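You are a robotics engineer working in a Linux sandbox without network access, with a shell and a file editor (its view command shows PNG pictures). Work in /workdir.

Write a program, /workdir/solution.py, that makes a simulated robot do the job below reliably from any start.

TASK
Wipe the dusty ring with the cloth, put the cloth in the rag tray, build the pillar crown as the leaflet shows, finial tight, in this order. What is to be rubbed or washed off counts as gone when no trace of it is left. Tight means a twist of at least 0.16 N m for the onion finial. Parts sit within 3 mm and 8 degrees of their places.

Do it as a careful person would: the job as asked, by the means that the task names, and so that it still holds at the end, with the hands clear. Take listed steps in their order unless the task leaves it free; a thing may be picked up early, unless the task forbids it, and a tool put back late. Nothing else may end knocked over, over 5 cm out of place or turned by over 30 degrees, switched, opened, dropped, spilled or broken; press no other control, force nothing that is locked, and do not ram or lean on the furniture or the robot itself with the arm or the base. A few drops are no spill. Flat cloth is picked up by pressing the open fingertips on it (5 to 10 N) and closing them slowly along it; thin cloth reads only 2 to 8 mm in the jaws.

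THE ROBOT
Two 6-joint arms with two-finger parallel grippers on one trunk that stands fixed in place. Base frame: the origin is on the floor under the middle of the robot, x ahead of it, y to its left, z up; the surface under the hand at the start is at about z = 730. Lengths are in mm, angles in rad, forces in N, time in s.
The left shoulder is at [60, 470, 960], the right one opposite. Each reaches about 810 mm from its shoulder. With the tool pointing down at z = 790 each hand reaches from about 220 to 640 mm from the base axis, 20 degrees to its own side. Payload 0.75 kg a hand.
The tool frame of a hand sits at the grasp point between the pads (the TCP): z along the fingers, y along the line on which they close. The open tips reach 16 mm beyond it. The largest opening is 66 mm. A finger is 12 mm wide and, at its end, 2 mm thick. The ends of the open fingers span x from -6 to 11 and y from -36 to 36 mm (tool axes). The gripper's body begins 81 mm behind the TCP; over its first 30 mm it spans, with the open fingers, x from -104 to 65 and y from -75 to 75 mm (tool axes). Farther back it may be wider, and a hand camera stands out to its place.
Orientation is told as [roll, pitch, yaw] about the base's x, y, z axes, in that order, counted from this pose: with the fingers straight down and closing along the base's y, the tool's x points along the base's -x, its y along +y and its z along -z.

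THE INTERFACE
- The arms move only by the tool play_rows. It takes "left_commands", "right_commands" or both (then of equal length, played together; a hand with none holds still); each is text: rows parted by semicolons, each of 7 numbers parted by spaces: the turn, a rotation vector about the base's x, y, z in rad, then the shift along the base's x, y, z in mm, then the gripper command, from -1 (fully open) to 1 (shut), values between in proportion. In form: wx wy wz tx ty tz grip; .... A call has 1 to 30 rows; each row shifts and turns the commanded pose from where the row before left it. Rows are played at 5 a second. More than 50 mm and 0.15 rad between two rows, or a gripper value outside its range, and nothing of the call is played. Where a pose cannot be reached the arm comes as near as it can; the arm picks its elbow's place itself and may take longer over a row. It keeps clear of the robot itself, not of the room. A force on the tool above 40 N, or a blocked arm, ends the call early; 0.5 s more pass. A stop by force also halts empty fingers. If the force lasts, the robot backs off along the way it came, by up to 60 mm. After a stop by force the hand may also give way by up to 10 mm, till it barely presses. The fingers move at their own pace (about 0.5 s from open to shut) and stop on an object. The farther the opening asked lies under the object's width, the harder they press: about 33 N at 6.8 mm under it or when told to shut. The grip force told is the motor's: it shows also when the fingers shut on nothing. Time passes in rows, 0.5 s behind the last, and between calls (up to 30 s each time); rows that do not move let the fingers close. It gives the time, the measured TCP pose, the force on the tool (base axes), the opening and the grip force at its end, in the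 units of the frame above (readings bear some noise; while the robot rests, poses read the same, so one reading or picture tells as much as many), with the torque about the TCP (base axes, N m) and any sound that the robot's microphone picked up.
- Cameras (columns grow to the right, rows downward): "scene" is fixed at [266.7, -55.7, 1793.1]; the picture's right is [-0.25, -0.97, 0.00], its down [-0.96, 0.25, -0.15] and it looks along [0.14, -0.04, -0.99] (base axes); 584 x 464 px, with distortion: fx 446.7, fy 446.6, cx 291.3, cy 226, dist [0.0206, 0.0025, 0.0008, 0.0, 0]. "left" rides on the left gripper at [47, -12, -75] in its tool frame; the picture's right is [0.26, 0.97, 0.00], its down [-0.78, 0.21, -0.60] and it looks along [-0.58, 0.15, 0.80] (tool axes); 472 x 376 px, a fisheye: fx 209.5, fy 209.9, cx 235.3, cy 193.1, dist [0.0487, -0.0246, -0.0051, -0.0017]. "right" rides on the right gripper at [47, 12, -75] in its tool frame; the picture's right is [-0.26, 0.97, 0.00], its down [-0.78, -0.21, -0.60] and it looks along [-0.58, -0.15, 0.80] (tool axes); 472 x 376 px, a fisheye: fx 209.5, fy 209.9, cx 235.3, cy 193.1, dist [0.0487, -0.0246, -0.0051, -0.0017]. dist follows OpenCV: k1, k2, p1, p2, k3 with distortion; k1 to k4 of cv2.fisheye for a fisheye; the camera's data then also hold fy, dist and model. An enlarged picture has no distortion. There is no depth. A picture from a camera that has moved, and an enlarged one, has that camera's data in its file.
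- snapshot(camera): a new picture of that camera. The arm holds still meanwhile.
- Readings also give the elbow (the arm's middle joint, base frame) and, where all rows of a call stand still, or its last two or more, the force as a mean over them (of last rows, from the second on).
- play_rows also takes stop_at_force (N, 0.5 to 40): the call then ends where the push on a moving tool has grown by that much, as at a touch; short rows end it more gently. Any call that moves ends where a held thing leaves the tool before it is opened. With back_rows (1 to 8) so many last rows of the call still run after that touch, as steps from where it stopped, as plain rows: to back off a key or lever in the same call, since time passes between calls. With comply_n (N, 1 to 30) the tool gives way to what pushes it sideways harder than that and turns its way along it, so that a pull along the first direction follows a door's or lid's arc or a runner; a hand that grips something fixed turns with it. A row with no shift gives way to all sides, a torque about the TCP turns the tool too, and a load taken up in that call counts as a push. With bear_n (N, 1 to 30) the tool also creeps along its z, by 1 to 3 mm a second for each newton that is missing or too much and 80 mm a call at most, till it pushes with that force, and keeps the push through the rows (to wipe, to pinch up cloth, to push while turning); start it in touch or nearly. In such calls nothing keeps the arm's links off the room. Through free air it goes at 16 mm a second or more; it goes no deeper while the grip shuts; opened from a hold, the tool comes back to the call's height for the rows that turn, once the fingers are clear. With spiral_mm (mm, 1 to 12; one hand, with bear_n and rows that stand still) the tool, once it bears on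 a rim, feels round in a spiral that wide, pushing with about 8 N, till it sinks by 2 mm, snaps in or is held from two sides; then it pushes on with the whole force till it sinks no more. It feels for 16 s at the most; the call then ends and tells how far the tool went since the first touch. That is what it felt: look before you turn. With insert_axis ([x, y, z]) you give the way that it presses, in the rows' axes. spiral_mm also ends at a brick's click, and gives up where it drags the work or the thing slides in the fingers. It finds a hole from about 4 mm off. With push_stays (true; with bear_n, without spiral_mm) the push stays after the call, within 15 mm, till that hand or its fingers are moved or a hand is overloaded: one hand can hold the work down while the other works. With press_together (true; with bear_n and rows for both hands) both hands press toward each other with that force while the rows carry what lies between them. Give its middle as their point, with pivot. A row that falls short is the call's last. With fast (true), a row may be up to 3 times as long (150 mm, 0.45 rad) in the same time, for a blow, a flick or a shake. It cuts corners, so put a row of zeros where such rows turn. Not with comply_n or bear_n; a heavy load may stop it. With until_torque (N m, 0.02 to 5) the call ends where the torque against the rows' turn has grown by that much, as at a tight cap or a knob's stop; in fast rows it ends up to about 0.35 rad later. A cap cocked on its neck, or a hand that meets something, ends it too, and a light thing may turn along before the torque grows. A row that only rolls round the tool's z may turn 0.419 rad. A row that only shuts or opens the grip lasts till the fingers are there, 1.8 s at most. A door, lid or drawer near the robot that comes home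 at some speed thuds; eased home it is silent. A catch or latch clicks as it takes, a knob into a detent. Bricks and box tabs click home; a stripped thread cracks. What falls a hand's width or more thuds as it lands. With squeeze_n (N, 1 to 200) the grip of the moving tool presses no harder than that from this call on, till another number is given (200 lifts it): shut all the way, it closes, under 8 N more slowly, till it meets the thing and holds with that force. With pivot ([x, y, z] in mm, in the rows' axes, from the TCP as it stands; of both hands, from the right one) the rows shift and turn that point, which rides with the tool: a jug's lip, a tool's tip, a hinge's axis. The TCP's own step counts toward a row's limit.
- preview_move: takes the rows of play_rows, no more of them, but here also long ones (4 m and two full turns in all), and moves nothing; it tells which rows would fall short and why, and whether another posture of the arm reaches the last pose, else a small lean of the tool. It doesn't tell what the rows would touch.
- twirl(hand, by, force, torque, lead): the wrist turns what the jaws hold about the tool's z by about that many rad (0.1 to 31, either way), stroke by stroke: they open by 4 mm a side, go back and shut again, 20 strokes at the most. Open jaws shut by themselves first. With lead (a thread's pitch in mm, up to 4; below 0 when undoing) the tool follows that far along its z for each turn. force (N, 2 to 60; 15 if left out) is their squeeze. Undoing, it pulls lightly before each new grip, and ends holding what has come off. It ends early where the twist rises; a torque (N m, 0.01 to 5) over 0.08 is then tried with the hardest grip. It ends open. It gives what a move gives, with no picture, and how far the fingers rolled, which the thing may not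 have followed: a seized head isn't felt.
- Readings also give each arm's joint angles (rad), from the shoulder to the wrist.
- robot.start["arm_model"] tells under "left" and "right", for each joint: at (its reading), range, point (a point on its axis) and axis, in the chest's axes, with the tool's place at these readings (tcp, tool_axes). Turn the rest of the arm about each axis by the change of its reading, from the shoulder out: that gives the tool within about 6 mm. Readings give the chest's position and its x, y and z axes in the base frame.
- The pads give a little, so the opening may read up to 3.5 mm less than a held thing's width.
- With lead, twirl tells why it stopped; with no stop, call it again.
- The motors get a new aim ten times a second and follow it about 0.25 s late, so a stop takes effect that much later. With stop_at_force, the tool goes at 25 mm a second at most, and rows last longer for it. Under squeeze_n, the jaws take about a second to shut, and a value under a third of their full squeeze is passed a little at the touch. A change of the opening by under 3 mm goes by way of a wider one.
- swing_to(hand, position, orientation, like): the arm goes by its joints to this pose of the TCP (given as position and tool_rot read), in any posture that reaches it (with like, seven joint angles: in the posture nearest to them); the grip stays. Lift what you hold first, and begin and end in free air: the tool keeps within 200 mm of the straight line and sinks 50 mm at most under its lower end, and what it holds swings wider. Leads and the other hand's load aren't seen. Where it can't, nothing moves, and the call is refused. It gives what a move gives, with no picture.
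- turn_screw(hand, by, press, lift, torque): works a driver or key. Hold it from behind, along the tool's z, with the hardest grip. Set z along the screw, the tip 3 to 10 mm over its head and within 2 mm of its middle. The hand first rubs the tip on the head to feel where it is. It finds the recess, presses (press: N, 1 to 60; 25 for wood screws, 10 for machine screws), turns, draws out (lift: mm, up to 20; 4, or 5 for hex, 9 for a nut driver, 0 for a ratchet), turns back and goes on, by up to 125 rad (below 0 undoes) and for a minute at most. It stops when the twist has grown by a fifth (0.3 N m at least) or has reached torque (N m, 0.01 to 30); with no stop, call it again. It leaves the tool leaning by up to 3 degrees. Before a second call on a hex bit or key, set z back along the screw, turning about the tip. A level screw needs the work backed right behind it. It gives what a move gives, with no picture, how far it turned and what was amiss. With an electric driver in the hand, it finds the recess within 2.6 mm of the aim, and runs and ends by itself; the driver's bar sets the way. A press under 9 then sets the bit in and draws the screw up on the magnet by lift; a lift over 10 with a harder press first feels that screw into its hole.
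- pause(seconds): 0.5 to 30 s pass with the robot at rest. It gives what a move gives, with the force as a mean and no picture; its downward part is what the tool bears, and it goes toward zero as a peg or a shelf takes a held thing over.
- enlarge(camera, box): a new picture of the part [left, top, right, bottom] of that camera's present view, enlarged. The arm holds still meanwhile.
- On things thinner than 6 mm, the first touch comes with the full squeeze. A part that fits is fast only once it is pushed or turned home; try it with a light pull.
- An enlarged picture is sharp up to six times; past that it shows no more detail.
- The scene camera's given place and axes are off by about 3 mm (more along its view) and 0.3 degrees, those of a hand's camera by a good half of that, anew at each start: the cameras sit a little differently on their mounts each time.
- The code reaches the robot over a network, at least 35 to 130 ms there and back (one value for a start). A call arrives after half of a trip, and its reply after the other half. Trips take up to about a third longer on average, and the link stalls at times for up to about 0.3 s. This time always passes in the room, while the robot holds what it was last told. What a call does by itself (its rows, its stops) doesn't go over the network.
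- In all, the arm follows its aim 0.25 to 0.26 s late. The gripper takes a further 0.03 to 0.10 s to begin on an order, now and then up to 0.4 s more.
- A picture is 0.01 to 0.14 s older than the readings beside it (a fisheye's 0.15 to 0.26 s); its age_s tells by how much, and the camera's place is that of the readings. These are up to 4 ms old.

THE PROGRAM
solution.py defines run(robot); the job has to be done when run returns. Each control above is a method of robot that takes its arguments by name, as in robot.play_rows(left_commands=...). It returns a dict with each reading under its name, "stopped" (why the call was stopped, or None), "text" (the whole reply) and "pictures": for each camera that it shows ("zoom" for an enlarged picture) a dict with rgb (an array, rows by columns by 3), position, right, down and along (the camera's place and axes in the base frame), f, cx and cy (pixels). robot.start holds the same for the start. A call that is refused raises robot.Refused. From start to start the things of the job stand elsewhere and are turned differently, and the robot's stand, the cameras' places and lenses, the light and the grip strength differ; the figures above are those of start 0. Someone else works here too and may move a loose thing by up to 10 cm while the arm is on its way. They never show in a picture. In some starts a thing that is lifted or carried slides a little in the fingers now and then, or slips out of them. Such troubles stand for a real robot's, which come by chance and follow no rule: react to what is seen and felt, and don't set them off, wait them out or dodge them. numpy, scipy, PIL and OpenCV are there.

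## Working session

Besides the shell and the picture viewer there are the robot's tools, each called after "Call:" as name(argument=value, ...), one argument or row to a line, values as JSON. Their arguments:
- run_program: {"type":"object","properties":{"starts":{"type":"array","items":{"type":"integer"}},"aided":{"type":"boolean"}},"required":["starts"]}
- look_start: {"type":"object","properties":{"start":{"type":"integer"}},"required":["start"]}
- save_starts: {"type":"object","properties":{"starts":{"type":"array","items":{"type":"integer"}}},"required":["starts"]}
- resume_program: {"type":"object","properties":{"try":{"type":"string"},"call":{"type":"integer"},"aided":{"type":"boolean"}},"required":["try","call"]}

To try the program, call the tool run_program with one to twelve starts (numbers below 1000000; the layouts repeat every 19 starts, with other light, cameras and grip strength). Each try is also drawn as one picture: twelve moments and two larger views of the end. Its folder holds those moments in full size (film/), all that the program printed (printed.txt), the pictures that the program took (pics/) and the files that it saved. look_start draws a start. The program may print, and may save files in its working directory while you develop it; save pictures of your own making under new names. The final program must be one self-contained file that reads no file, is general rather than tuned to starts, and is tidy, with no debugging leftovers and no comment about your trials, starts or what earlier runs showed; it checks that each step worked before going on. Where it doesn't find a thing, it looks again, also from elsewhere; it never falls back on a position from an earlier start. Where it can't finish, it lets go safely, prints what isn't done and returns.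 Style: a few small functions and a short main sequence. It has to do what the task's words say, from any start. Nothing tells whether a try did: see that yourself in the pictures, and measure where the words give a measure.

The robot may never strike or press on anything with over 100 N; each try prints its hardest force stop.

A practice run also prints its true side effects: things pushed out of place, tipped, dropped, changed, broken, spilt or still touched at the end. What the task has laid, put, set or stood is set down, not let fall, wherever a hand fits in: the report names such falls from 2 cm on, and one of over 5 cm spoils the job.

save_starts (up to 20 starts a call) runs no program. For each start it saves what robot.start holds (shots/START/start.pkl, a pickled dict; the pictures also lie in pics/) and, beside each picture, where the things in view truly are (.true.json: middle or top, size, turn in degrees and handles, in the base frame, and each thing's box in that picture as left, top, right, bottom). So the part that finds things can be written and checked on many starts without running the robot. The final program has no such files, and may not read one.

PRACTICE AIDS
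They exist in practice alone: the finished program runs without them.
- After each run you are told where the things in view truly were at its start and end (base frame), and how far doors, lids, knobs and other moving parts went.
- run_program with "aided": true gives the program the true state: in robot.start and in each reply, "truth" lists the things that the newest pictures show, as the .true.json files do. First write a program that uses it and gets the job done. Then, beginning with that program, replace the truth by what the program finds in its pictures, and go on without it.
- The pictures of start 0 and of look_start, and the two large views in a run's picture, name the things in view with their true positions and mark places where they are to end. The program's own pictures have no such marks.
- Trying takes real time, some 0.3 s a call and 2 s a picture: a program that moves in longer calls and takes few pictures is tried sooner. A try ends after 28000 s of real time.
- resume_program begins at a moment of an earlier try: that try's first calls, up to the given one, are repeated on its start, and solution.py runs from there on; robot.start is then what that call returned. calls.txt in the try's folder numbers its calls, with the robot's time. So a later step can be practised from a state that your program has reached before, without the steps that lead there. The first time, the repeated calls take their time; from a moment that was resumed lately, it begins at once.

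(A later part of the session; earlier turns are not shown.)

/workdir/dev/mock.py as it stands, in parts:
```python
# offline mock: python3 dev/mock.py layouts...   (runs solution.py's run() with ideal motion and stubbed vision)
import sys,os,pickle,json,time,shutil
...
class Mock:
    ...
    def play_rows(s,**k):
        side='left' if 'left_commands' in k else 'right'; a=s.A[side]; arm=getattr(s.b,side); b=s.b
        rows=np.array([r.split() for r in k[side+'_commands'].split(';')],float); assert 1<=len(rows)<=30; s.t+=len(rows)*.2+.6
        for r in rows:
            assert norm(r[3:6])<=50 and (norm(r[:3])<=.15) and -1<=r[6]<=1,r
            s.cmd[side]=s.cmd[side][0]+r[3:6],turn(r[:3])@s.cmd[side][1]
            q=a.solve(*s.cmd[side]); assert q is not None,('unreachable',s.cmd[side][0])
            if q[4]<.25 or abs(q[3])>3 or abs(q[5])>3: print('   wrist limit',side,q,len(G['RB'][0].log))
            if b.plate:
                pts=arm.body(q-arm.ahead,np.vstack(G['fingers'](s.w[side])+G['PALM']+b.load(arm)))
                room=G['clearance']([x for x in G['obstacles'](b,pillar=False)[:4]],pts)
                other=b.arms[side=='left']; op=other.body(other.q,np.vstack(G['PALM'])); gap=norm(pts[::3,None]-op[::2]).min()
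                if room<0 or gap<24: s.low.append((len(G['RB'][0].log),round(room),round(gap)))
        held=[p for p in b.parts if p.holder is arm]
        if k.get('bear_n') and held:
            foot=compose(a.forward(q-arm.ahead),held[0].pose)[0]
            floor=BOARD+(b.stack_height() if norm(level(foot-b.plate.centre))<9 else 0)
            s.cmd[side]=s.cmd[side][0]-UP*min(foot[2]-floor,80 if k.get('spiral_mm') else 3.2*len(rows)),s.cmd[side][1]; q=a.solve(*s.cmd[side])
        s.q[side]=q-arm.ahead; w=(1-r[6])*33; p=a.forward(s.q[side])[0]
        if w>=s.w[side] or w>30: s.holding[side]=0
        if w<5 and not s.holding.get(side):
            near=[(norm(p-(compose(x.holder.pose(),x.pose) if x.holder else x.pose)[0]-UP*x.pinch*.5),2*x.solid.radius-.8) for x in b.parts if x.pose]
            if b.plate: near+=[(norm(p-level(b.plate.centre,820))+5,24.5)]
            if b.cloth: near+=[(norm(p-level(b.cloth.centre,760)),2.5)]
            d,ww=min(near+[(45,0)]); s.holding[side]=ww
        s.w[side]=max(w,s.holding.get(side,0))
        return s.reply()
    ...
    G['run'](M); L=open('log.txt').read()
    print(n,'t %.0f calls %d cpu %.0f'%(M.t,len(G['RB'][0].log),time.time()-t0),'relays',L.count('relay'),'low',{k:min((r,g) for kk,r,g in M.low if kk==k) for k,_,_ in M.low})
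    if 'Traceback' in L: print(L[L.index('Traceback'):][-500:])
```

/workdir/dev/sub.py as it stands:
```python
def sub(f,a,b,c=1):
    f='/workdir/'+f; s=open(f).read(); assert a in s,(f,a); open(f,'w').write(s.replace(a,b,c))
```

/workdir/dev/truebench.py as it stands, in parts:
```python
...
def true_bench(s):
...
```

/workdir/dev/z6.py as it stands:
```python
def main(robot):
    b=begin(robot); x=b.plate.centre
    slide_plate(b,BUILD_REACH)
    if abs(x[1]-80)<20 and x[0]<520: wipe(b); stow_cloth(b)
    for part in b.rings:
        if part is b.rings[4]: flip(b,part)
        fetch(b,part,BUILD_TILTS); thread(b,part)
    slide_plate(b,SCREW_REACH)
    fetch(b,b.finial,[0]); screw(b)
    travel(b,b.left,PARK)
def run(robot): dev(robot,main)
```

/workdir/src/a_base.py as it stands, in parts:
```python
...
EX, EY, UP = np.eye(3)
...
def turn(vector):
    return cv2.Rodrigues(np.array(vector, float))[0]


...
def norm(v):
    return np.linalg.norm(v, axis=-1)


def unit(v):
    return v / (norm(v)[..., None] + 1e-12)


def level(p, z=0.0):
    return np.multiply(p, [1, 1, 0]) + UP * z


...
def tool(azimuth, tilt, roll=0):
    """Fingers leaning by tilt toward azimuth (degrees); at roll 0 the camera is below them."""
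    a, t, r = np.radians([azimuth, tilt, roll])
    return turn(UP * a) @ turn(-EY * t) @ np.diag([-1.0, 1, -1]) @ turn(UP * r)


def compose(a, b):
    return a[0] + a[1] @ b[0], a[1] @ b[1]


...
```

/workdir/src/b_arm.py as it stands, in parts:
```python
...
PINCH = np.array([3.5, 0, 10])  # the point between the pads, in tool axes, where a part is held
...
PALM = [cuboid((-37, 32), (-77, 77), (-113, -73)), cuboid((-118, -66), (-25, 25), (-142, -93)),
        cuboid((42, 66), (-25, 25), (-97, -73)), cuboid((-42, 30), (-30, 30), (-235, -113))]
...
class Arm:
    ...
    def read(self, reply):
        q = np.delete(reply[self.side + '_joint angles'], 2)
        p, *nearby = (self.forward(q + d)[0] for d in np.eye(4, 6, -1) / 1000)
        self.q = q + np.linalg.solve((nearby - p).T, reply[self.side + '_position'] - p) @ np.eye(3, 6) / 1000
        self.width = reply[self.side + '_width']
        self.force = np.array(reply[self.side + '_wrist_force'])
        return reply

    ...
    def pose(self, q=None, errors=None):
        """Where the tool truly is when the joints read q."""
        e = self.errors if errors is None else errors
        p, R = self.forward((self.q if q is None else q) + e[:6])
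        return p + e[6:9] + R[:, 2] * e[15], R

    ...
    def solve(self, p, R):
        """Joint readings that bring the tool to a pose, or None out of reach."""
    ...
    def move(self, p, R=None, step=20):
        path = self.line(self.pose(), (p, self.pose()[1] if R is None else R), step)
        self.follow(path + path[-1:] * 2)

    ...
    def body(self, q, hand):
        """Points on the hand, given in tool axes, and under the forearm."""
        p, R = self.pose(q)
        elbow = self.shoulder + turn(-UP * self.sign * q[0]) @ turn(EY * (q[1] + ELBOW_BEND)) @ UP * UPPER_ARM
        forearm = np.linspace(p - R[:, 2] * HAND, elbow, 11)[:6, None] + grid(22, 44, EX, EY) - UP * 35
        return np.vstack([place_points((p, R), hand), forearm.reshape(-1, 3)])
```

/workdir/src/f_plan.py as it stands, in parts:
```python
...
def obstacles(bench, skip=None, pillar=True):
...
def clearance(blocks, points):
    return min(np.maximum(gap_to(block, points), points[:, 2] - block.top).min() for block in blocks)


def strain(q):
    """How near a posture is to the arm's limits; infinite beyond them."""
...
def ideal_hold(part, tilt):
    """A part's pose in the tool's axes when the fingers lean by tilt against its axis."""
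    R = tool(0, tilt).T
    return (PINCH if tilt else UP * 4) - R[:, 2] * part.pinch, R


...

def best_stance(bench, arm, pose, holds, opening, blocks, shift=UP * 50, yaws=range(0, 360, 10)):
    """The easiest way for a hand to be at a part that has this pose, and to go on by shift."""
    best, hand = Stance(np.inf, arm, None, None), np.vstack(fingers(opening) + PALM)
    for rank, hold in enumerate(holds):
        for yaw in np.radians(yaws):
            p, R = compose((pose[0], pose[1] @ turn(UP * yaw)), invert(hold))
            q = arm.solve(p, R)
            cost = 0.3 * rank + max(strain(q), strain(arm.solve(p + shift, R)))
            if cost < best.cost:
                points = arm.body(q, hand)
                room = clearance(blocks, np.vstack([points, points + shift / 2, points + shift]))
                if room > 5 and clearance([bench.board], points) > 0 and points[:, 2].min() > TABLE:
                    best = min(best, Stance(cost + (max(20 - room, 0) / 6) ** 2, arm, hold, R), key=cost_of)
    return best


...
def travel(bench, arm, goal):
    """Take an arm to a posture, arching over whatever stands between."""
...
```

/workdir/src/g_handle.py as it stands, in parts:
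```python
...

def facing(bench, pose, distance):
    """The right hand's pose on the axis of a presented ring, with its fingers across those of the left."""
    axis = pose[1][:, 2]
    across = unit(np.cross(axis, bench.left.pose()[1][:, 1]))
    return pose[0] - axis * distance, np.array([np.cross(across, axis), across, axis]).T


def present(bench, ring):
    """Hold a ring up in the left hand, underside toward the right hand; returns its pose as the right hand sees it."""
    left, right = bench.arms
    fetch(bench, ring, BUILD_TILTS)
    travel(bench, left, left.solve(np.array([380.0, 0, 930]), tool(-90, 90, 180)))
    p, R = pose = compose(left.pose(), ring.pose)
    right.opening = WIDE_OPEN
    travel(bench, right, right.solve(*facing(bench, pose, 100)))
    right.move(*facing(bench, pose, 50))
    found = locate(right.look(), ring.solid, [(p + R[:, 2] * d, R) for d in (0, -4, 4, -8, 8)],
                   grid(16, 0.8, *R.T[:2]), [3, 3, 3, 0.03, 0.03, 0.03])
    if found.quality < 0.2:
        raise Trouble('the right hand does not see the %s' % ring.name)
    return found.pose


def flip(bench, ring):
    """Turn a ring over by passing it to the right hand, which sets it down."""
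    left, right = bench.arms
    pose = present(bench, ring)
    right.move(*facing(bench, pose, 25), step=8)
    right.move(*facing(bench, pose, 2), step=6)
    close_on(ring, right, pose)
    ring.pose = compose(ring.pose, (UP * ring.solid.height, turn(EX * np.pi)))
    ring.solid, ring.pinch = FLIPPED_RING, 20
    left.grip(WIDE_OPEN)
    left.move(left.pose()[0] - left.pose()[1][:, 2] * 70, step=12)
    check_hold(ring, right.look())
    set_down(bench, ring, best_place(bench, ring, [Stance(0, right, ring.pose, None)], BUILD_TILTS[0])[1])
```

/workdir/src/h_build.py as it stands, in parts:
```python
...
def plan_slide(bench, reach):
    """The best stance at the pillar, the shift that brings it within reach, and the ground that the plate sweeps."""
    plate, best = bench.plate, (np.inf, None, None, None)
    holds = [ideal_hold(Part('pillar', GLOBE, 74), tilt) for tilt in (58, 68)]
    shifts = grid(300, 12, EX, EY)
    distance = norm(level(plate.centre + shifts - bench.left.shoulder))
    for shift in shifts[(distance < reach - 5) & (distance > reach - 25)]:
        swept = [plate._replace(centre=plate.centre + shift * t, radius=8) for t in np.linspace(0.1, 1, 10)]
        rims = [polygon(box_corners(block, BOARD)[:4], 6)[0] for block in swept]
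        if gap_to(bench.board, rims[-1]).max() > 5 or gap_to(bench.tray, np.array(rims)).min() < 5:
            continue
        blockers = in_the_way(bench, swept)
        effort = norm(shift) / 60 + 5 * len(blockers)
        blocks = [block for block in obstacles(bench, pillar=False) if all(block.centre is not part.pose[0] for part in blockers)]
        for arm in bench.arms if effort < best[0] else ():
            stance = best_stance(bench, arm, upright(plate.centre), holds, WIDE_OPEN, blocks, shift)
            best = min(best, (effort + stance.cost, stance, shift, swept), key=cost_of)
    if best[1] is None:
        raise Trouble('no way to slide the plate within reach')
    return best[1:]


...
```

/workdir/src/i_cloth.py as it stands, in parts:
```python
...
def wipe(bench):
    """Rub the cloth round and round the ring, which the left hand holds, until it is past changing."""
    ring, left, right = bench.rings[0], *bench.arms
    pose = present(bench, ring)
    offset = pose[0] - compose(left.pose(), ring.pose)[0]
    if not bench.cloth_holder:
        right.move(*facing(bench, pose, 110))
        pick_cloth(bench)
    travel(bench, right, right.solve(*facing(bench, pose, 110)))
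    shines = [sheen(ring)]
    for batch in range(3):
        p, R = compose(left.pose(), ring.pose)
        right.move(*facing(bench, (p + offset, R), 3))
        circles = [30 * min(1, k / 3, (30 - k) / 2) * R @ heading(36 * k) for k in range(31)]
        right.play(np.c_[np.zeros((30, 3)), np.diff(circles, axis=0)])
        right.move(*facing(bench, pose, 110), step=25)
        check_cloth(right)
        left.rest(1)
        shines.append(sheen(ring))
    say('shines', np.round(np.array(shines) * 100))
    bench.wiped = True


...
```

```bash
cd /workdir && awk '$1>=146 && $1<=156' /tmp/mock3/log.txt | cut -c1-150 | grep -v -e fit -e zoom; python3 - <<'E'
exec(open('dev/sub.py').read())
sub('dev/mock.py',"gap=norm(pts[::3,None]-op[::2]).min()","gap=norm(arm.body(q,np.vstack(G['PALM']))[::3,None]-op[::2]).min()")
sub('src/g_handle.py','''def facing(bench, pose, distance):
    """The right hand's pose on the axis of a presented ring, with its fingers across those of the left."""
    axis = pose[1][:, 2]
    across = unit(np.cross(axis, bench.left.pose()[1][:, 1]))
    return pose[0] - axis * distance, np.array([np.cross(across, axis), across, axis]).T
''','''def facing(bench, pose, distance, tilt=0):
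    """The right hand's pose on the axis of a presented ring, with its fingers across those of the left."""
    axis = pose[1][:, 2]
    across = unit(np.cross(axis, bench.left.pose()[1][:, 1]))
    R = np.array([np.cross(across, axis), across, axis]).T @ turn(-EY * np.radians(tilt))
    return pose[0] - axis * distance - R @ PINCH, R
''')
sub('src/g_handle.py',"def present(bench, ring):","def present(bench, ring, tilt=0):")
sub('src/g_handle.py',"facing(bench, pose, 100)","facing(bench, pose, 90, tilt)")
sub('src/g_handle.py',"facing(bench, pose, 50)","facing(bench, pose, 40, tilt)")
sub('src/g_handle.py',"pose = present(bench, ring)\n    right.move(*facing(bench, pose, 25), step=8)\n    right.move(*facing(bench, pose, 2), step=6)","pose = present(bench, ring, 35)\n    right.move(*facing(bench, pose, -5, 35), step=6)")
sub('src/i_cloth.py',"facing(bench, (p + offset, R), 3)","facing(bench, (p + offset, R), -7)")
sub('src/i_cloth.py',"pose, 110)","pose, 100)",9)
E
dev/mk.sh dev/harness.py dev/z6.py; python3 dev/mock.py 14 3 8
```

```text
 147   246   move r [481.6 -18.8 824.3] err [-0. -0. -0.] calls 1 F [0 0 0] w 66.0
 148   248   move r [519.5 -12.2 824.3] err [-0.  0. -0.] calls 1 F [0 0 0] w 66.0
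 150   254   move r [363.5  59.8 824.3] err [-0. -0. -0.] calls 1 F [0 0 0] w 24.5
 152   257   move r [309.3  50.3 844.3] err [0. 0. 0.] calls 1 F [0 0 0] w 66.0
 153   257 relay finial 0
 153   257   pick finial cost 3.9 right tilt 50 az -50
   wrist limit right [ 0.9  0.   2.  -0.5  0.2  1.6] 96
   wrist limit right [ 0.9  0.   2.  -0.6  0.2  1.7] 96
   wrist limit right [ 0.9  0.1  2.  -0.7  0.2  1.9] 97
   wrist limit right [ 1.   0.1  2.  -0.9  0.2  2.1] 97
   wrist limit right [ 1.   0.2  1.9 -1.1  0.2  2.2] 97
   wrist limit right [ 1.   0.2  1.9 -1.1  0.2  2.2] 97
   wrist limit right [ 1.   0.2  1.9 -1.1  0.2  2.2] 97
   wrist limit right [ 1.   0.2  1.9 -1.1  0.2  2.3] 99
   wrist limit right [ 1.   0.2  1.9 -1.2  0.2  2.3] 99
   wrist limit right [ 1.   0.2  1.9 -1.2  0.2  2.4] 99
   wrist limit right [ 1.   0.2  1.9 -1.3  0.2  2.4] 99
   wrist limit right [ 1.   0.2  1.9 -1.3  0.2  2.5] 99
   wrist limit right [ 1.   0.3  1.9 -1.4  0.2  2.5] 99
   wrist limit right [ 1.   0.3  1.9 -1.4  0.2  2.6] 99
   wrist limit right [ 1.   0.3  1.9 -1.4  0.2  2.6] 99
   wrist limit right [ 1.   0.3  1.9 -1.4  0.2  2.6] 99
   wrist limit right [ 1.   0.3  1.9 -1.4  0.2  2.6] 99
   wrist limit right [ 1.   0.3  1.9 -1.4  0.2  2.6] 100
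   wrist limit right [ 1.   0.3  1.9 -1.4  0.2  2.6] 100
   wrist limit right [ 1.   0.3  1.8 -1.3  0.2  2.4] 106
   wrist limit right [ 1.   0.3  1.8 -1.2  0.2  2.3] 106
14 t 295 calls 171 cpu 55 relays 1 low {}
   wrist limit right [ 0.9  0.   2.  -0.5  0.2  1.6] 105
   wrist limit right [ 0.9  0.   2.  -0.6  0.2  1.7] 105
   wrist limit right [ 0.9  0.1  2.  -0.7  0.2  1.9] 106
   wrist limit right [ 1.   0.1  2.  -0.9  0.2  2.1] 106
   wrist limit right [ 1.   0.2  1.9 -1.1  0.2  2.2] 106
   wrist limit right [ 1.   0.2  1.9 -1.1  0.2  2.2] 106
   wrist limit right [ 1.   0.2  1.9 -1.1  0.2  2.2] 106
   wrist limit right [ 1.   0.2  1.9 -1.1  0.2  2.3] 108
   wrist limit right [ 1.   0.2  1.9 -1.2  0.2  2.3] 108
   wrist limit right [ 1.   0.2  1.9 -1.2  0.2  2.4] 108
   wrist limit right [ 1.   0.2  1.9 -1.3  0.2  2.4] 108
   wrist limit right [ 1.   0.2  1.9 -1.3  0.2  2.5] 108
   wrist limit right [ 1.   0.3  1.9 -1.4  0.2  2.5] 108
   wrist limit right [ 1.   0.3  1.9 -1.4  0.2  2.6] 108
   wrist limit right [ 1.   0.3  1.9 -1.4  0.2  2.6] 108
   wrist limit right [ 1.   0.3  1.9 -1.4  0.2  2.6] 108
   wrist limit right [ 1.   0.3  1.9 -1.4  0.2  2.6] 108
   wrist limit right [ 1.   0.3  1.9 -1.4  0.2  2.6] 109
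   wrist limit right [ 1.   0.3  1.9 -1.4  0.2  2.6] 109
   wrist limit right [ 1.   0.3  1.8 -1.3  0.2  2.5] 115
3 t 343 calls 192 cpu 45 relays 1 low {150: (-5, 483)}
   wrist limit right [ 0.9  0.   2.  -0.5  0.2  1.6] 96
   wrist limit right [ 0.9  0.   2.  -0.6  0.2  1.7] 96
   wrist limit right [ 0.9  0.1  2.  -0.7  0.2  1.9] 97
   wrist limit right [ 1.   0.1  2.  -0.9  0.2  2.1] 97
   wrist limit right [ 1.   0.2  1.9 -1.1  0.2  2.2] 97
   wrist limit right [ 1.   0.2  1.9 -1.1  0.2  2.2] 97
   wrist limit right [ 1.   0.2  1.9 -1.1  0.2  2.2] 97
   wrist limit right [ 1.   0.2  1.9 -1.1  0.2  2.3] 99
   wrist limit right [ 1.   0.2  1.9 -1.2  0.2  2.3] 99
   wrist limit right [ 1.   0.2  1.9 -1.2  0.2  2.4] 99
   wrist limit right [ 1.   0.2  1.9 -1.3  0.2  2.4] 99
   wrist limit right [ 1.   0.2  1.9 -1.3  0.2  2.5] 99
   wrist limit right [ 1.   0.3  1.9 -1.4  0.2  2.5] 99
   wrist limit right [ 1.   0.3  1.9 -1.4  0.2  2.6] 99
   wrist limit right [ 1.   0.3  1.9 -1.4  0.2  2.6] 99
   wrist limit right [ 1.   0.3  1.9 -1.4  0.2  2.6] 99
   wrist limit right [ 1.   0.3  1.9 -1.4  0.2  2.6] 99
   wrist limit right [ 1.   0.3  1.9 -1.4  0.2  2.6] 100
   wrist limit right [ 1.   0.3  1.9 -1.4  0.2  2.6] 100
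   wrist limit right [ 1.   0.3  1.8 -1.3  0.2  2.4] 106
8 t 330 calls 182 cpu 49 relays 1 low {}
```

```bash
cd /workdir && cat > /tmp/t1.py <<'E'
exec(open('/workdir/dev/truebench.py').read().split("if __name__")[0])
import itertools
b=true_bench(0); L,R=b.arms
hold=ideal_hold(b.rings[0],45); res=[]
for x,y,z,az,t,r in itertools.product((340,380,420,460),(-60,-20,20,60),(930,980),(-100,-90,-80,-70),(80,90,100),(135,150,165,180,195)):
    P=np.array([x,y,z],float); q=L.solve(P,tool(az,t,r)); s=strain(q)
    if s>6: continue
    L.q=q; pose=compose(L.pose(),hold)
    c=[max(strain(R.solve(*facing(b,pose,d,tilt))) for d in (-5,90)) for tilt in (0,30)]
    res.append((s+sum(c),x,y,z,az,t,r,round(s,1),np.round(c,1),q,R.solve(*facing(b,pose,0,30)),pose[1][:,2]))
for r in sorted(res,key=lambda r:r[0])[:10]: print(*r[1:])
E
python3 /tmp/t1.py
```

```text
420 -20 930 -100 100 165 3.6 [0.5 0.6] [0.64 0.9  1.41 2.03 1.36 1.  ] [ 0.89  0.36  1.56 -0.09  0.6   1.41] [-0.08  0.6  -0.8 ]
380 20 980 -100 90 150 3.3 [0.9 0.5] [0.62 0.57 1.73 1.88 1.24 1.31] [0.9  0.33 1.48 0.29 0.69 1.32] [-0.23  0.76 -0.61]
380 60 980 -100 90 165 3.0 [0.9 0.9] [0.54 0.52 1.83 1.83 1.31 1.02] [ 1.04  0.39  1.43 -0.17  0.57  1.64] [-0.06  0.73 -0.68]
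420 -60 980 -100 90 150 3.5 [0.9 0.4] [0.7  0.79 1.29 1.85 1.12 1.51] [0.7  0.23 1.63 0.46 0.72 1.02] [-0.23  0.76 -0.61]
380 20 930 -100 100 165 3.6 [0.5 0.7] [0.63 0.78 1.7  2.04 1.44 0.85] [ 1.02  0.39  1.51 -0.21  0.64  1.61] [-0.08  0.6  -0.8 ]
420 20 980 -100 90 165 3.1 [0.9 0.8] [0.57 0.65 1.57 1.82 1.26 1.14] [ 0.92  0.35  1.49 -0.01  0.54  1.41] [-0.06  0.73 -0.68]
420 -20 930 -100 90 150 3.4 [0.9 0.5] [0.64 0.82 1.44 1.88 1.22 1.35] [0.77 0.37 1.59 0.47 0.6  1.04] [-0.23  0.76 -0.61]
380 -20 980 -100 100 165 3.8 [0.5 0.6] [0.7  0.71 1.6  2.07 1.32 0.98] [ 0.97  0.24  1.58 -0.15  0.72  1.51] [-0.08  0.6  -0.8 ]
420 -60 980 -100 100 165 3.8 [0.6 0.4] [0.71 0.86 1.29 2.03 1.24 1.13] [ 0.83  0.22  1.61 -0.03  0.7   1.31] [-0.08  0.6  -0.8 ]
340 60 980 -100 90 150 3.3 [0.9 0.6] [0.6  0.44 1.98 1.9  1.3  1.2 ] [1.02 0.36 1.43 0.17 0.68 1.51] [-0.23  0.76 -0.61]
```

```bash
cd /workdir && python3 - <<'E'
exec(open('dev/sub.py').read())
sub('src/g_handle.py',"""    travel(bench, left, left.solve(np.array([380.0, 0, 930]), tool(-90, 90, 180)))
""","""    postures = [left.solve(np.array([390.0, 0, z]), tool(-100, 90, 150)) for z in (930, 980, 1040)]
    travel(bench, left, max(postures, key=lambda q: min(clearance(obstacles(bench), left.body(q, np.vstack(PALM))), 25)))
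""")
sub('src/g_handle.py',"ring, 35)","ring, 30)"); sub('src/g_handle.py',"-5, 35)","-5, 30)")
sub('src/f_plan.py',"yaws=range(0, 360, 10)):","yaws=range(0, 360, 10), back=0):")
sub('src/f_plan.py',"and to go on by shift.","to go on by shift, and to draw back.")
sub('src/f_plan.py',"points + shift / 2, points + shift]","points + shift / 2, points + shift - level(R[:, 2]) * back]")
sub('src/h_build.py',"WIDE_OPEN, blocks, shift)","WIDE_OPEN, blocks, shift, back=60)")
sub('dev/mock.py',"print('   wrist limit',side,q,len(G['RB'][0].log))","s.low.append((len(G['RB'][0].log),'wrist',round(q[4],2)))")
sub('dev/mock.py',"{k:min((r,g) for kk,r,g in M.low if kk==k) for k,_,_ in M.low}","{k:(r,g) for k,r,g in M.low}")
E
dev/mk.sh dev/harness.py dev/z6.py; python3 dev/mock.py 4 3
```

```text
4 t 410 calls 223 cpu 60 relays 1 low {}
3 t 334 calls 190 cpu 50 relays 1 low {}
```

Call:
run_program(
  starts=[14,4,3],
  aided=true,
)

```text
start 14: the program ran to its end; ended at 154 s after 69 calls; force stops 0; side effects: crown board is still touched; picture: runs/032_start14/film.png
truly, at the start (base frame, mm): cloth middle [502.0, -261.0, 741.0]; dusty ring middle [470.0, 262.0, 754.0], turned 160.0 degrees; rag tray top [333.0, -30.0, 746.0], turned -90.0 degrees; pillar plate middle [473.0, 144.0, 816.0], turned 83.0 degrees; brass band middle [333.0, 110.0, 750.0], turned -20.0 degrees; ribbed globe middle [447.0, 425.0, 764.0], turned 32.0 degrees; brass band middle [342.0, 305.0, 750.0], turned -70.0 degrees; bright ring middle [549.0, 397.0, 754.0], turned 154.0 degrees; onion finial middle [592.0, 229.0, 775.0], turned -90.0 degrees; rag tray middle [333.0, -30.0, 754.0], turned -90.0 degrees; green job board middle [413.0, 160.0, 736.0], turned -90.0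 degrees
truly, at the end (base frame, mm): cloth middle [502.0, -261.0, 741.0]; dusty ring middle [474.0, 143.0, 766.0], turned -60.0 degrees; rag tray top [333.0, -30.0, 746.0], turned -90.0 degrees; pillar plate middle [473.0, 144.0, 816.0], turned 83.0 degrees; brass band middle [354.0, 200.0, 750.0], turned -29.0 degrees; ribbed globe middle [447.0, 425.0, 764.0], turned 32.0 degrees; brass band middle [342.0, 305.0, 750.0], turned -70.0 degrees; bright ring middle [549.0, 397.0, 754.0], turned 154.0 degrees; onion finial middle [592.0, 229.0, 775.0], turned -90.0 degrees; green job board middle [413.0, 160.0, 736.0], turned -90.0 degrees; rag tray middle [333.0, -30.0, 754.0], turned -90.0 degrees; leaflet middle [779.0, 143.0, 863.0], turned -90.0 degrees
TROUBLE the fingers did not close on the first band

start 4: the program ran to its end; ended at 275 s after 104 calls; force stops 0; side effects: crown plate is still touched; crown ring low is still touched; picture: runs/032_start4/film.png
truly, at the start (base frame, mm): cloth middle [502.0, -311.0, 741.0]; dusty ring middle [431.0, 264.0, 754.0], turned -17.0 degrees; rag tray top [333.0, -80.0, 746.0], turned -90.0 degrees; pillar plate middle [503.0, 80.0, 816.0], turned -90.0 degrees; brass band middle [400.0, 136.0, 750.0], turned 57.0 degrees; ribbed globe middle [327.0, 145.0, 764.0], turned -154.0 degrees; brass band middle [561.0, 302.0, 750.0], turned 165.0 degrees; bright ring middle [347.0, 318.0, 754.0], turned -165.0 degrees; onion finial middle [563.0, -113.0, 775.0], turned -12.0 degrees; rag tray middle [333.0, -80.0, 754.0], turned -90.0 degrees; green job board middle [413.0, 110.0, 736.0], turned -90.0 degrees
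truly, at the end (base frame, mm): cloth middle [348.0, -82.0, 761.0]; dusty ring middle [509.0, 78.0, 770.0], turned 28.0 degrees; rag tray top [333.0, -80.0, 746.0], turned -90.0 degrees; pillar plate middle [508.0, 78.0, 816.0], turned -91.0 degrees; brass band middle [400.0, 136.0, 750.0], turned 57.0 degrees; ribbed globe middle [327.0, 145.0, 764.0], turned -154.0 degrees; bright ring middle [347.0, 318.0, 754.0], turned -165.0 degrees; onion finial middle [563.0, -113.0, 775.0], turned -12.0 degrees; green job board middle [413.0, 110.0, 736.0], turned -90.0 degrees; rag tray middle [333.0, -80.0, 754.0], turned -90.0 degrees; leaflet middle [766.0, 132.0, 863.0], turned -92.0 degrees
TROUBLE the dusty ring does not go down

start 3: the program ran to its end; ended at 205 s after 93 calls; force stops 0; side effects: crown band1 is still touched; picture: runs/032_start3/film.png
truly, at the start (base frame, mm): cloth middle [552.0, -411.0, 741.0]; dusty ring middle [417.0, -51.0, 754.0], turned -76.0 degrees; rag tray top [383.0, -180.0, 746.0], turned -90.0 degrees; pillar plate middle [598.0, -131.0, 816.0], turned 94.0 degrees; brass band middle [313.0, 121.0, 750.0], turned 9.0 degrees; ribbed globe middle [578.0, 172.0, 764.0], turned -170.0 degrees; brass band middle [446.0, 130.0, 750.0], turned 90.0 degrees; bright ring middle [625.0, 90.0, 754.0], turned 78.0 degrees; onion finial middle [532.0, -245.0, 775.0], turned -16.0 degrees; rag tray middle [383.0, -180.0, 754.0], turned -90.0 degrees
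truly, at the end (base frame, mm): cloth middle [552.0, -411.0, 741.0]; dusty ring middle [523.0, -23.0, 766.0], turned -77.0 degrees; rag tray top [383.0, -180.0, 746.0], turned -90.0 degrees; pillar plate middle [523.0, -23.0, 816.0], turned 93.0 degrees; brass band middle [313.0, 121.0, 750.0], turned 9.0 degrees; ribbed globe middle [578.0, 172.0, 764.0], turned -170.0 degrees; brass band middle [525.0, -24.0, 878.0], turned 28.0 degrees; bright ring middle [625.0, 90.0, 754.0], turned 78.0 degrees; onion finial middle [532.0, -245.0, 775.0], turned -17.0 degrees; green job board middle [463.0, 10.0, 736.0], turned -90.0 degrees; rag tray middle [383.0, -180.0, 754.0], turned -90.0 degrees; leaflet middle [823.0, -9.0, 863.0], turned -81.0 degrees
TROUBLE the first band does not go down
```

```bash
cd /workdir; tail -n +4 runs/032_start14/log.txt | cut -c1-230 | grep -v ' move '
```

```text
  41    76 slide_plate 680
  41    76 pick dusty ring cost 2.0 left tilt 44 az -110
  44   103   fit r30h24 q0.54 [463.5 261.6 740.3] moved [ 0.2 -2.7 -0.6] lean [-0.5 -0.1] vs true [-6.6 -0.4 -1.7] tilt 0
  45   103    zoom q0.31 [463.5 261.5 742.2] moved [-0.1 -0.2  1.8] lean [0.2 0.2] vs true [-6.5 -0.5  0.2] tilt 0
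  46   106   settle l [465.1 265.9 795.7] err [1.2 0.2 0.5] calls 1 F [-9.6  1.   5.5] w 65.8
  50   112   fit r30h24 q0.42 [462.  262.3 769.7] moved [1.1 2.2 0. ] lean [-0. -1.] vs true [-7.   0.1  0.7] tilt 0
  51   112    zoom q0.15 [462.4 262.5 769.4] moved [ 0.4  0.2 -0.3] lean [-0.6 -1.9] vs true [-6.7  0.1  0.4] tilt 0
  51   112 thread dusty ring
  54   123   fit r30h24 q0.34 [465.6 146.5 910.2] moved [-1.2 -0.9  0.1] lean [-1.4 -0.3] vs true [-7.7 -1.6  2.2] tilt 2
  55   123    zoom q0.16 [465.6 146.7 910. ] moved [-0.   0.2 -0.2] lean [-1.5 -0.5] vs true [-7.7 -1.4  2. ] tilt 2
  55   123   fit r12h149 q0.30 [464.4 142.1 740.3] moved [-0.6 -2.9 -1.7] lean [ 0.1 -0. ] vs true [-8.4 -1.9 -1.2] tilt 0
  56   123    zoom q0.10 [463.8 142.  742.6] moved [-0.6 -0.1  2.3] lean [ 0.2 -0.2] vs true [-8.9 -2.2  1.1] tilt 0
  57   126   settle l [461.5 139.9 880.9] err [-0.4 -0.  -1.2] calls 1 F [ 1.7 -4.8  4.7] w 59.0
  58   129   press 5 {} went [  0.9   0.4 -22. ] F [ 1.8 -3.6  5.4] w 59.0 []
  60   134   press 5 {} went [ 1.  -0.9 -6.7] F [-11.1  15.2  11.5] w 59.0 []
  62   138 pick first band cost 2.8 left tilt 43 az -121
  65   148   fit r18h16 q0.49 [326.9 111.1 740.6] moved [ 1.7  1.5 -1.1] lean [-0.2  1.7] vs true [-14.1 -32.7  -1.4] tilt 1
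  66   148    zoom q-0.26 [327.  111.2 740.7] moved [0.  0.1 0.1] lean [-0.3  1.8] vs true [-14.1 -32.5  -1.3] tilt 1
  67   151   settle l [328.8 115.2 786.4] err [-0.5 -0.4 -0.6] calls 1 F [-10.    6.2   6.1] w 54.2
  69   154   TROUBLE the fingers did not close on the first band
  69   154 end; real 147 s
```

```bash
cd /workdir && for s in 4 3; do echo == $s; tail -n +4 runs/032_start$s/log.txt | cut -c1-200 | grep -v ' move '; done
```

```text
== 4
  40    76 slide_plate 680
  40    76 wipe
  40    76   present dusty ring
  40    76     pick dusty ring cost 1.9 left tilt 44 az -140
  43    99       fit r30h24 q0.54 [440.5 259.8 741.2] moved [-0.6 -4.2  0.6] lean [-0.2 -0.5] vs true [ 9.4 -4.3 -0.8] tilt 0
  44    99        zoom q0.33 [441.7 260.2 742.4] moved [1.3 0.4 1.3] lean [-0.  -0.5] vs true [10.7 -3.9  0.4] tilt 0
  45   104       settle l [445.2 263.  796. ] err [-0.8 -0.2 -0.8] calls 1 F [-15.2   4.4   5.7] w 66.0
  49   108       fit r30h24 q0.47 [442.1 259.8 768.6] moved [ 2.   0.4 -0.3] lean [-0. -0.] vs true [10.1 -3.2 -0.4] tilt 0
  50   108        zoom q0.28 [442.3 259.5 768.4] moved [ 0.3 -0.3 -0.1] lean [0.4 0.5] vs true [10.4 -3.4 -0.6] tilt 0
  55   126     fit r30h24 q0.30 [388.9 -23.1 992.7] moved [-2.1 -3.9  5.8] lean [-13.2  41.9] vs true [10.2 -7.3  7. ] tilt 130
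  56   130   pick_cloth
  63   151   fit r30h24 q0.31 [391.6 -18.2 987.3] moved [2.3 2.6 2.9] lean [-15.   40.1] vs true [12.4 -2.8 -3.7] tilt 131
  64   151    zoom q0.18 [391.2 -18.1 987. ] moved [-0.4  0.  -0.3] lean [-14.8  40.4] vs true [12.1 -2.7 -4. ] tilt 131
  70   166   fit r30h24 q0.21 [388.1 -16.9 993.8] moved [1.3 3.2 1.5] lean [-15.7  38.4] vs true [10.8 -2.9  2.5] tilt 133
  71   166    zoom q0.15 [388.4 -17.4 994.3] moved [ 0.4 -0.5  0.5] lean [-17.3  36.5] vs true [10.8 -3.8  2.8] tilt 133
  77   180   fit r30h24 q0.16 [388.2 -16.5 994.2] moved [1.4 2.9 0.9] lean [-18.5  35.2] vs true [11.3 -3.2  1.5] tilt 136
  78   180    zoom q0.08 [387.9 -16.6 994.1] moved [-0.2 -0.1 -0.1] lean [-17.7  35.8] vs true [11.2 -3.1  1.5] tilt 136
  84   194   fit r30h24 q0.14 [390.2 -15.5 995.9] moved [4.  3.3 3.1] lean [-19.1  34.1] vs true [13.2 -2.3  3.1] tilt 135
  85   194    zoom q0.05 [390.7 -14.7 996.6] moved [0.5 0.7 0.7] lean [-19.8  33.4] vs true [13.5 -1.7  3.8] tilt 135
  86   194   shines [ 2.  2. 32. 33.]
  86   194 stow_cloth
  91   214 thread dusty ring
  94   226   fit r30h24 q0.28 [512.3  74.9 910.2] moved [ 0.2 -2.5  1.2] lean [0.3 1.4] vs true [11.4 -2.8  0.2] tilt 3
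  95   226    zoom q0.06 [512.8  75.1 910.6] moved [0.5 0.3 0.4] lean [0.5 2.4] vs true [11.9 -2.4  0.5] tilt 3
  95   226   fit r12h149 q0.37 [514.9  78.3 737.2] moved [ 2.9 -0.7 -4.8] lean [ 0. -0.] vs true [12.  -1.7 -4.3] tilt 0
  96   226    zoom q0.11 [515.3  78.7 736.7] moved [ 0.3  0.4 -0.5] lean [0.1 0. ] vs true [12.3 -1.3 -4.8] tilt 0
  99   233   settle l [515.4  86.7 871. ] err [-0.6 -0.3 -2.5] calls 3 F [-15.1   5.1   4.4] w 58.6
 100   236   press 5 {} went [ -0.1   0.  -25.1] F [-5.7  0.7  5.4] w 58.6 []
 102   241   press 5 {} went [ 0.6 -0.6 -0.1] F [-17.4   9.4  12.4] w 58.6 []
 103   258   press 5 {'spiral_mm': 4} went [-0.6 -1.4 -0.2] F [13.9 -3.9  5.1] w 58.6 ['the left tool went since the first touch: [-0.5, -1.2, -0.2]']
 104   275   press 5 {'spiral_mm': 6} went [ 5.1 -0.4  0.4] F [-9.6  8.4 11.7] w 58.6 ['the left tool went since the first touch: [5.3, -0.5, 0.1]']
 104   275   TROUBLE the dusty ring does not go down
 104   275 end; real 459 s
== 3
  41    75 slide_plate 680
  44    99   fit r12h149 q0.48 [ 605.3 -132.3  744.4] moved [ 3.8 -3.3  2.4] lean [-0.   0.1] vs true [ 7.2 -1.2  2.9] tilt 0
  51   112   fit r12h149 q0.52 [521.8 -22.2 744.5] moved [-6.7 -0.3  2.5] lean [0. 0.] vs true [ 0.9 -1.2  3. ] tilt 0
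  51   112 pick dusty ring cost 4.8 left tilt 50 az -21
  56   132   fit r30h24 q0.52 [419.9 -51.2 739.5] moved [ 1.  -0.6 -0.7] lean [-0.1 -0.2] vs true [ 2.9 -0.3 -2.5] tilt 0
  57   132    zoom q-0.01 [420.5 -51.3 738.8] moved [ 0.6 -0.1 -0.6] lean [-0.5 -0.6] vs true [ 3.4 -0.5 -3.2] tilt 0
  58   136   settle l [415.3 -49.7 791.9] err [-0.2 -0.6 -1.5] calls 1 F [-7.6 14.   7.4] w 65.8
  62   141   fit r30h24 q0.34 [414.5 -47.9 764.2] moved [-4.8  1.7  4.4] lean [ 1.  -1.6] vs true [0.7 0.7 1.1] tilt 1
  63   141    zoom q0.14 [414.7 -47.8 764.5] moved [0.2 0.2 0.4] lean [ 0.9 -1.3] vs true [0.8 1.  1.5] tilt 1
  63   141 thread dusty ring
  65   144   fit r30h24 q0.40 [523.6 -24.8 914.5] moved [-1.7  0.4 -0.5] lean [0.2 0.4] vs true [1.6 1.3 2.5] tilt 1
  66   144    zoom q0.18 [523.7 -24.6 914.9] moved [0.1 0.2 0.4] lean [-0.1  0.5] vs true [1.6 1.5 2.9] tilt 1
  66   144   fit r12h149 q0.28 [522.3 -20.3 739.2] moved [ 0.4  1.9 -2.8] lean [-0.  0.] vs true [ 1.2  0.8 -2.3] tilt 0
  67   144    zoom q0.10 [521.7 -20.  739.6] moved [-0.6  0.3  0.4] lean [-0.1  0.1] vs true [ 0.6  1.2 -1.9] tilt 0
  69   150   settle l [520.5 -20.  875.7] err [ 0.4  0.2 -1.8] calls 2 F [ 1.6 -3.2  3.8] w 58.4
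  70   153   press 5 {} went [ -0.5   0.2 -26.6] F [-4.   4.7  6.3] w 58.4 []
  72   158   press 5 {} went [ 1.7 -1.6 -3.2] F [-9.8 11.5 10.8] w 58.3 []
  74   161 pick first band cost 1.9 left tilt 46 az 41
  76   166   fit r18h16 q0.48 [445.8 131.  738.8] moved [-3.  -2.4 -3.6] lean [-1.1  0.1] vs true [-0.4  1.  -3.2] tilt 0
  77   166    zoom q0.01 [445.8 130.2 739.6] moved [ 0.  -0.8  0.8] lean [-0.3  0.4] vs true [-0.3  0.2 -2.4] tilt 0
  78   169   settle l [442.1 127.3 785.2] err [-0.5 -0.9 -0.9] calls 1 F [-8.7 13.7  6.1] w 53.9
  82   174   fit r18h16 q0.37 [445.7 132.1 766.3] moved [-0.5 -0.5  3.1] lean [-0.2 -0.3] vs true [0.7 1.1 1.3] tilt 0
  83   174    zoom q0.39 [444.7 131.4 766.8] moved [-1.1 -0.7  0.5] lean [-0.2 -0.2] vs true [-0.4  0.3  1.8] tilt 0
  83   174 thread first band
  85   180   fit r18h16 q0.40 [523.7 -20.2 912.5] moved [-0.5  0.  -0.9] lean [1.  0.1] vs true [0.8 1.8 2.5] tilt 1
  86   180    zoom q0.38 [522.6 -19.3 913.2] moved [-1.   0.9  0.7] lean [0.5 0.3] vs true [-0.3  2.7  3.2] tilt 1
  86   180   fit r30h149 q0.34 [523.3 -20.6 739.2] moved [ 1.1 -0.4 -2.8] lean [0. 0.] vs true [ 1.3  1.4 -2.3] tilt 0
  87   180    zoom q0.13 [522.1 -20.  740.4] moved [-1.2  0.6  1.2] lean [0.1 0. ] vs true [ 0.2  2.  -1.1] tilt 0
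  90   188   settle l [518.3 -18.  899.1] err [2.  0.1 4.9] calls 3 F [ 1.6 -2.1  5.8] w 35.3
  91   190   press 5 {} went [ 0.5 -1.3 -7.5] F [-1.2  1.   9.3] w 35.1 []
  92   193   STOP stopped in row 9 (left hand): it sank and bears again, or is held from two sides; the commanded pose is now the measured one
  92   193   press 5 {'spiral_mm': 4} went [-0.2 -0.5 -5.3] F [-2.2  2.7  0.5] w 35.0 ['the left tool went since the first touch: [-0.2, -0.4, -5.3]']
  93   205   STOP stopped in row 9 (left hand): it sank and bears again, or is held from two sides; the commanded pose is now the measured one
  93   205   press 5 {'spiral_mm': 6} went [-0.3  0.1 -3.3] F [ 0.5  0.1 -0.2] w 34.9 ['the left tool went since the first touch: [-1.5, 1.1, -3.6]']
  93   205   TROUBLE the first band does not go down
  93   205 end; real 196 s
```

```bash
cd /workdir && wc -l src/*.py dev/*.py
```

```text
    80 src/a_base.py
   173 src/b_arm.py
   140 src/c_view.py
   131 src/d_solid.py
   270 src/e_survey.py
   109 src/f_plan.py
   164 src/g_handle.py
   140 src/h_build.py
    76 src/i_cloth.py
    34 dev/cal1.py
    29 dev/cal2.py
    10 dev/cal3.py
    23 dev/dust.py
    21 dev/e1.py
    29 dev/e2.py
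    22 dev/e3.py
    10 dev/e4.py
    12 dev/e5.py
    10 dev/e6.py
    32 dev/e7.py
    60 dev/fit0.py
    53 dev/fit1.py
    99 dev/harness.py
    79 dev/lib0.py
    36 dev/load.py
    70 dev/mock.py
     9 dev/mont.py
     9 dev/ov.py
    14 dev/sheet.py
     2 dev/sub.py
    29 dev/truebench.py
    25 dev/z1.py
    33 dev/z2.py
    20 dev/z3.py
     6 dev/z4.py
    25 dev/z5.py
    11 dev/z6.py
    16 dev/z7.py
  2111 total
```

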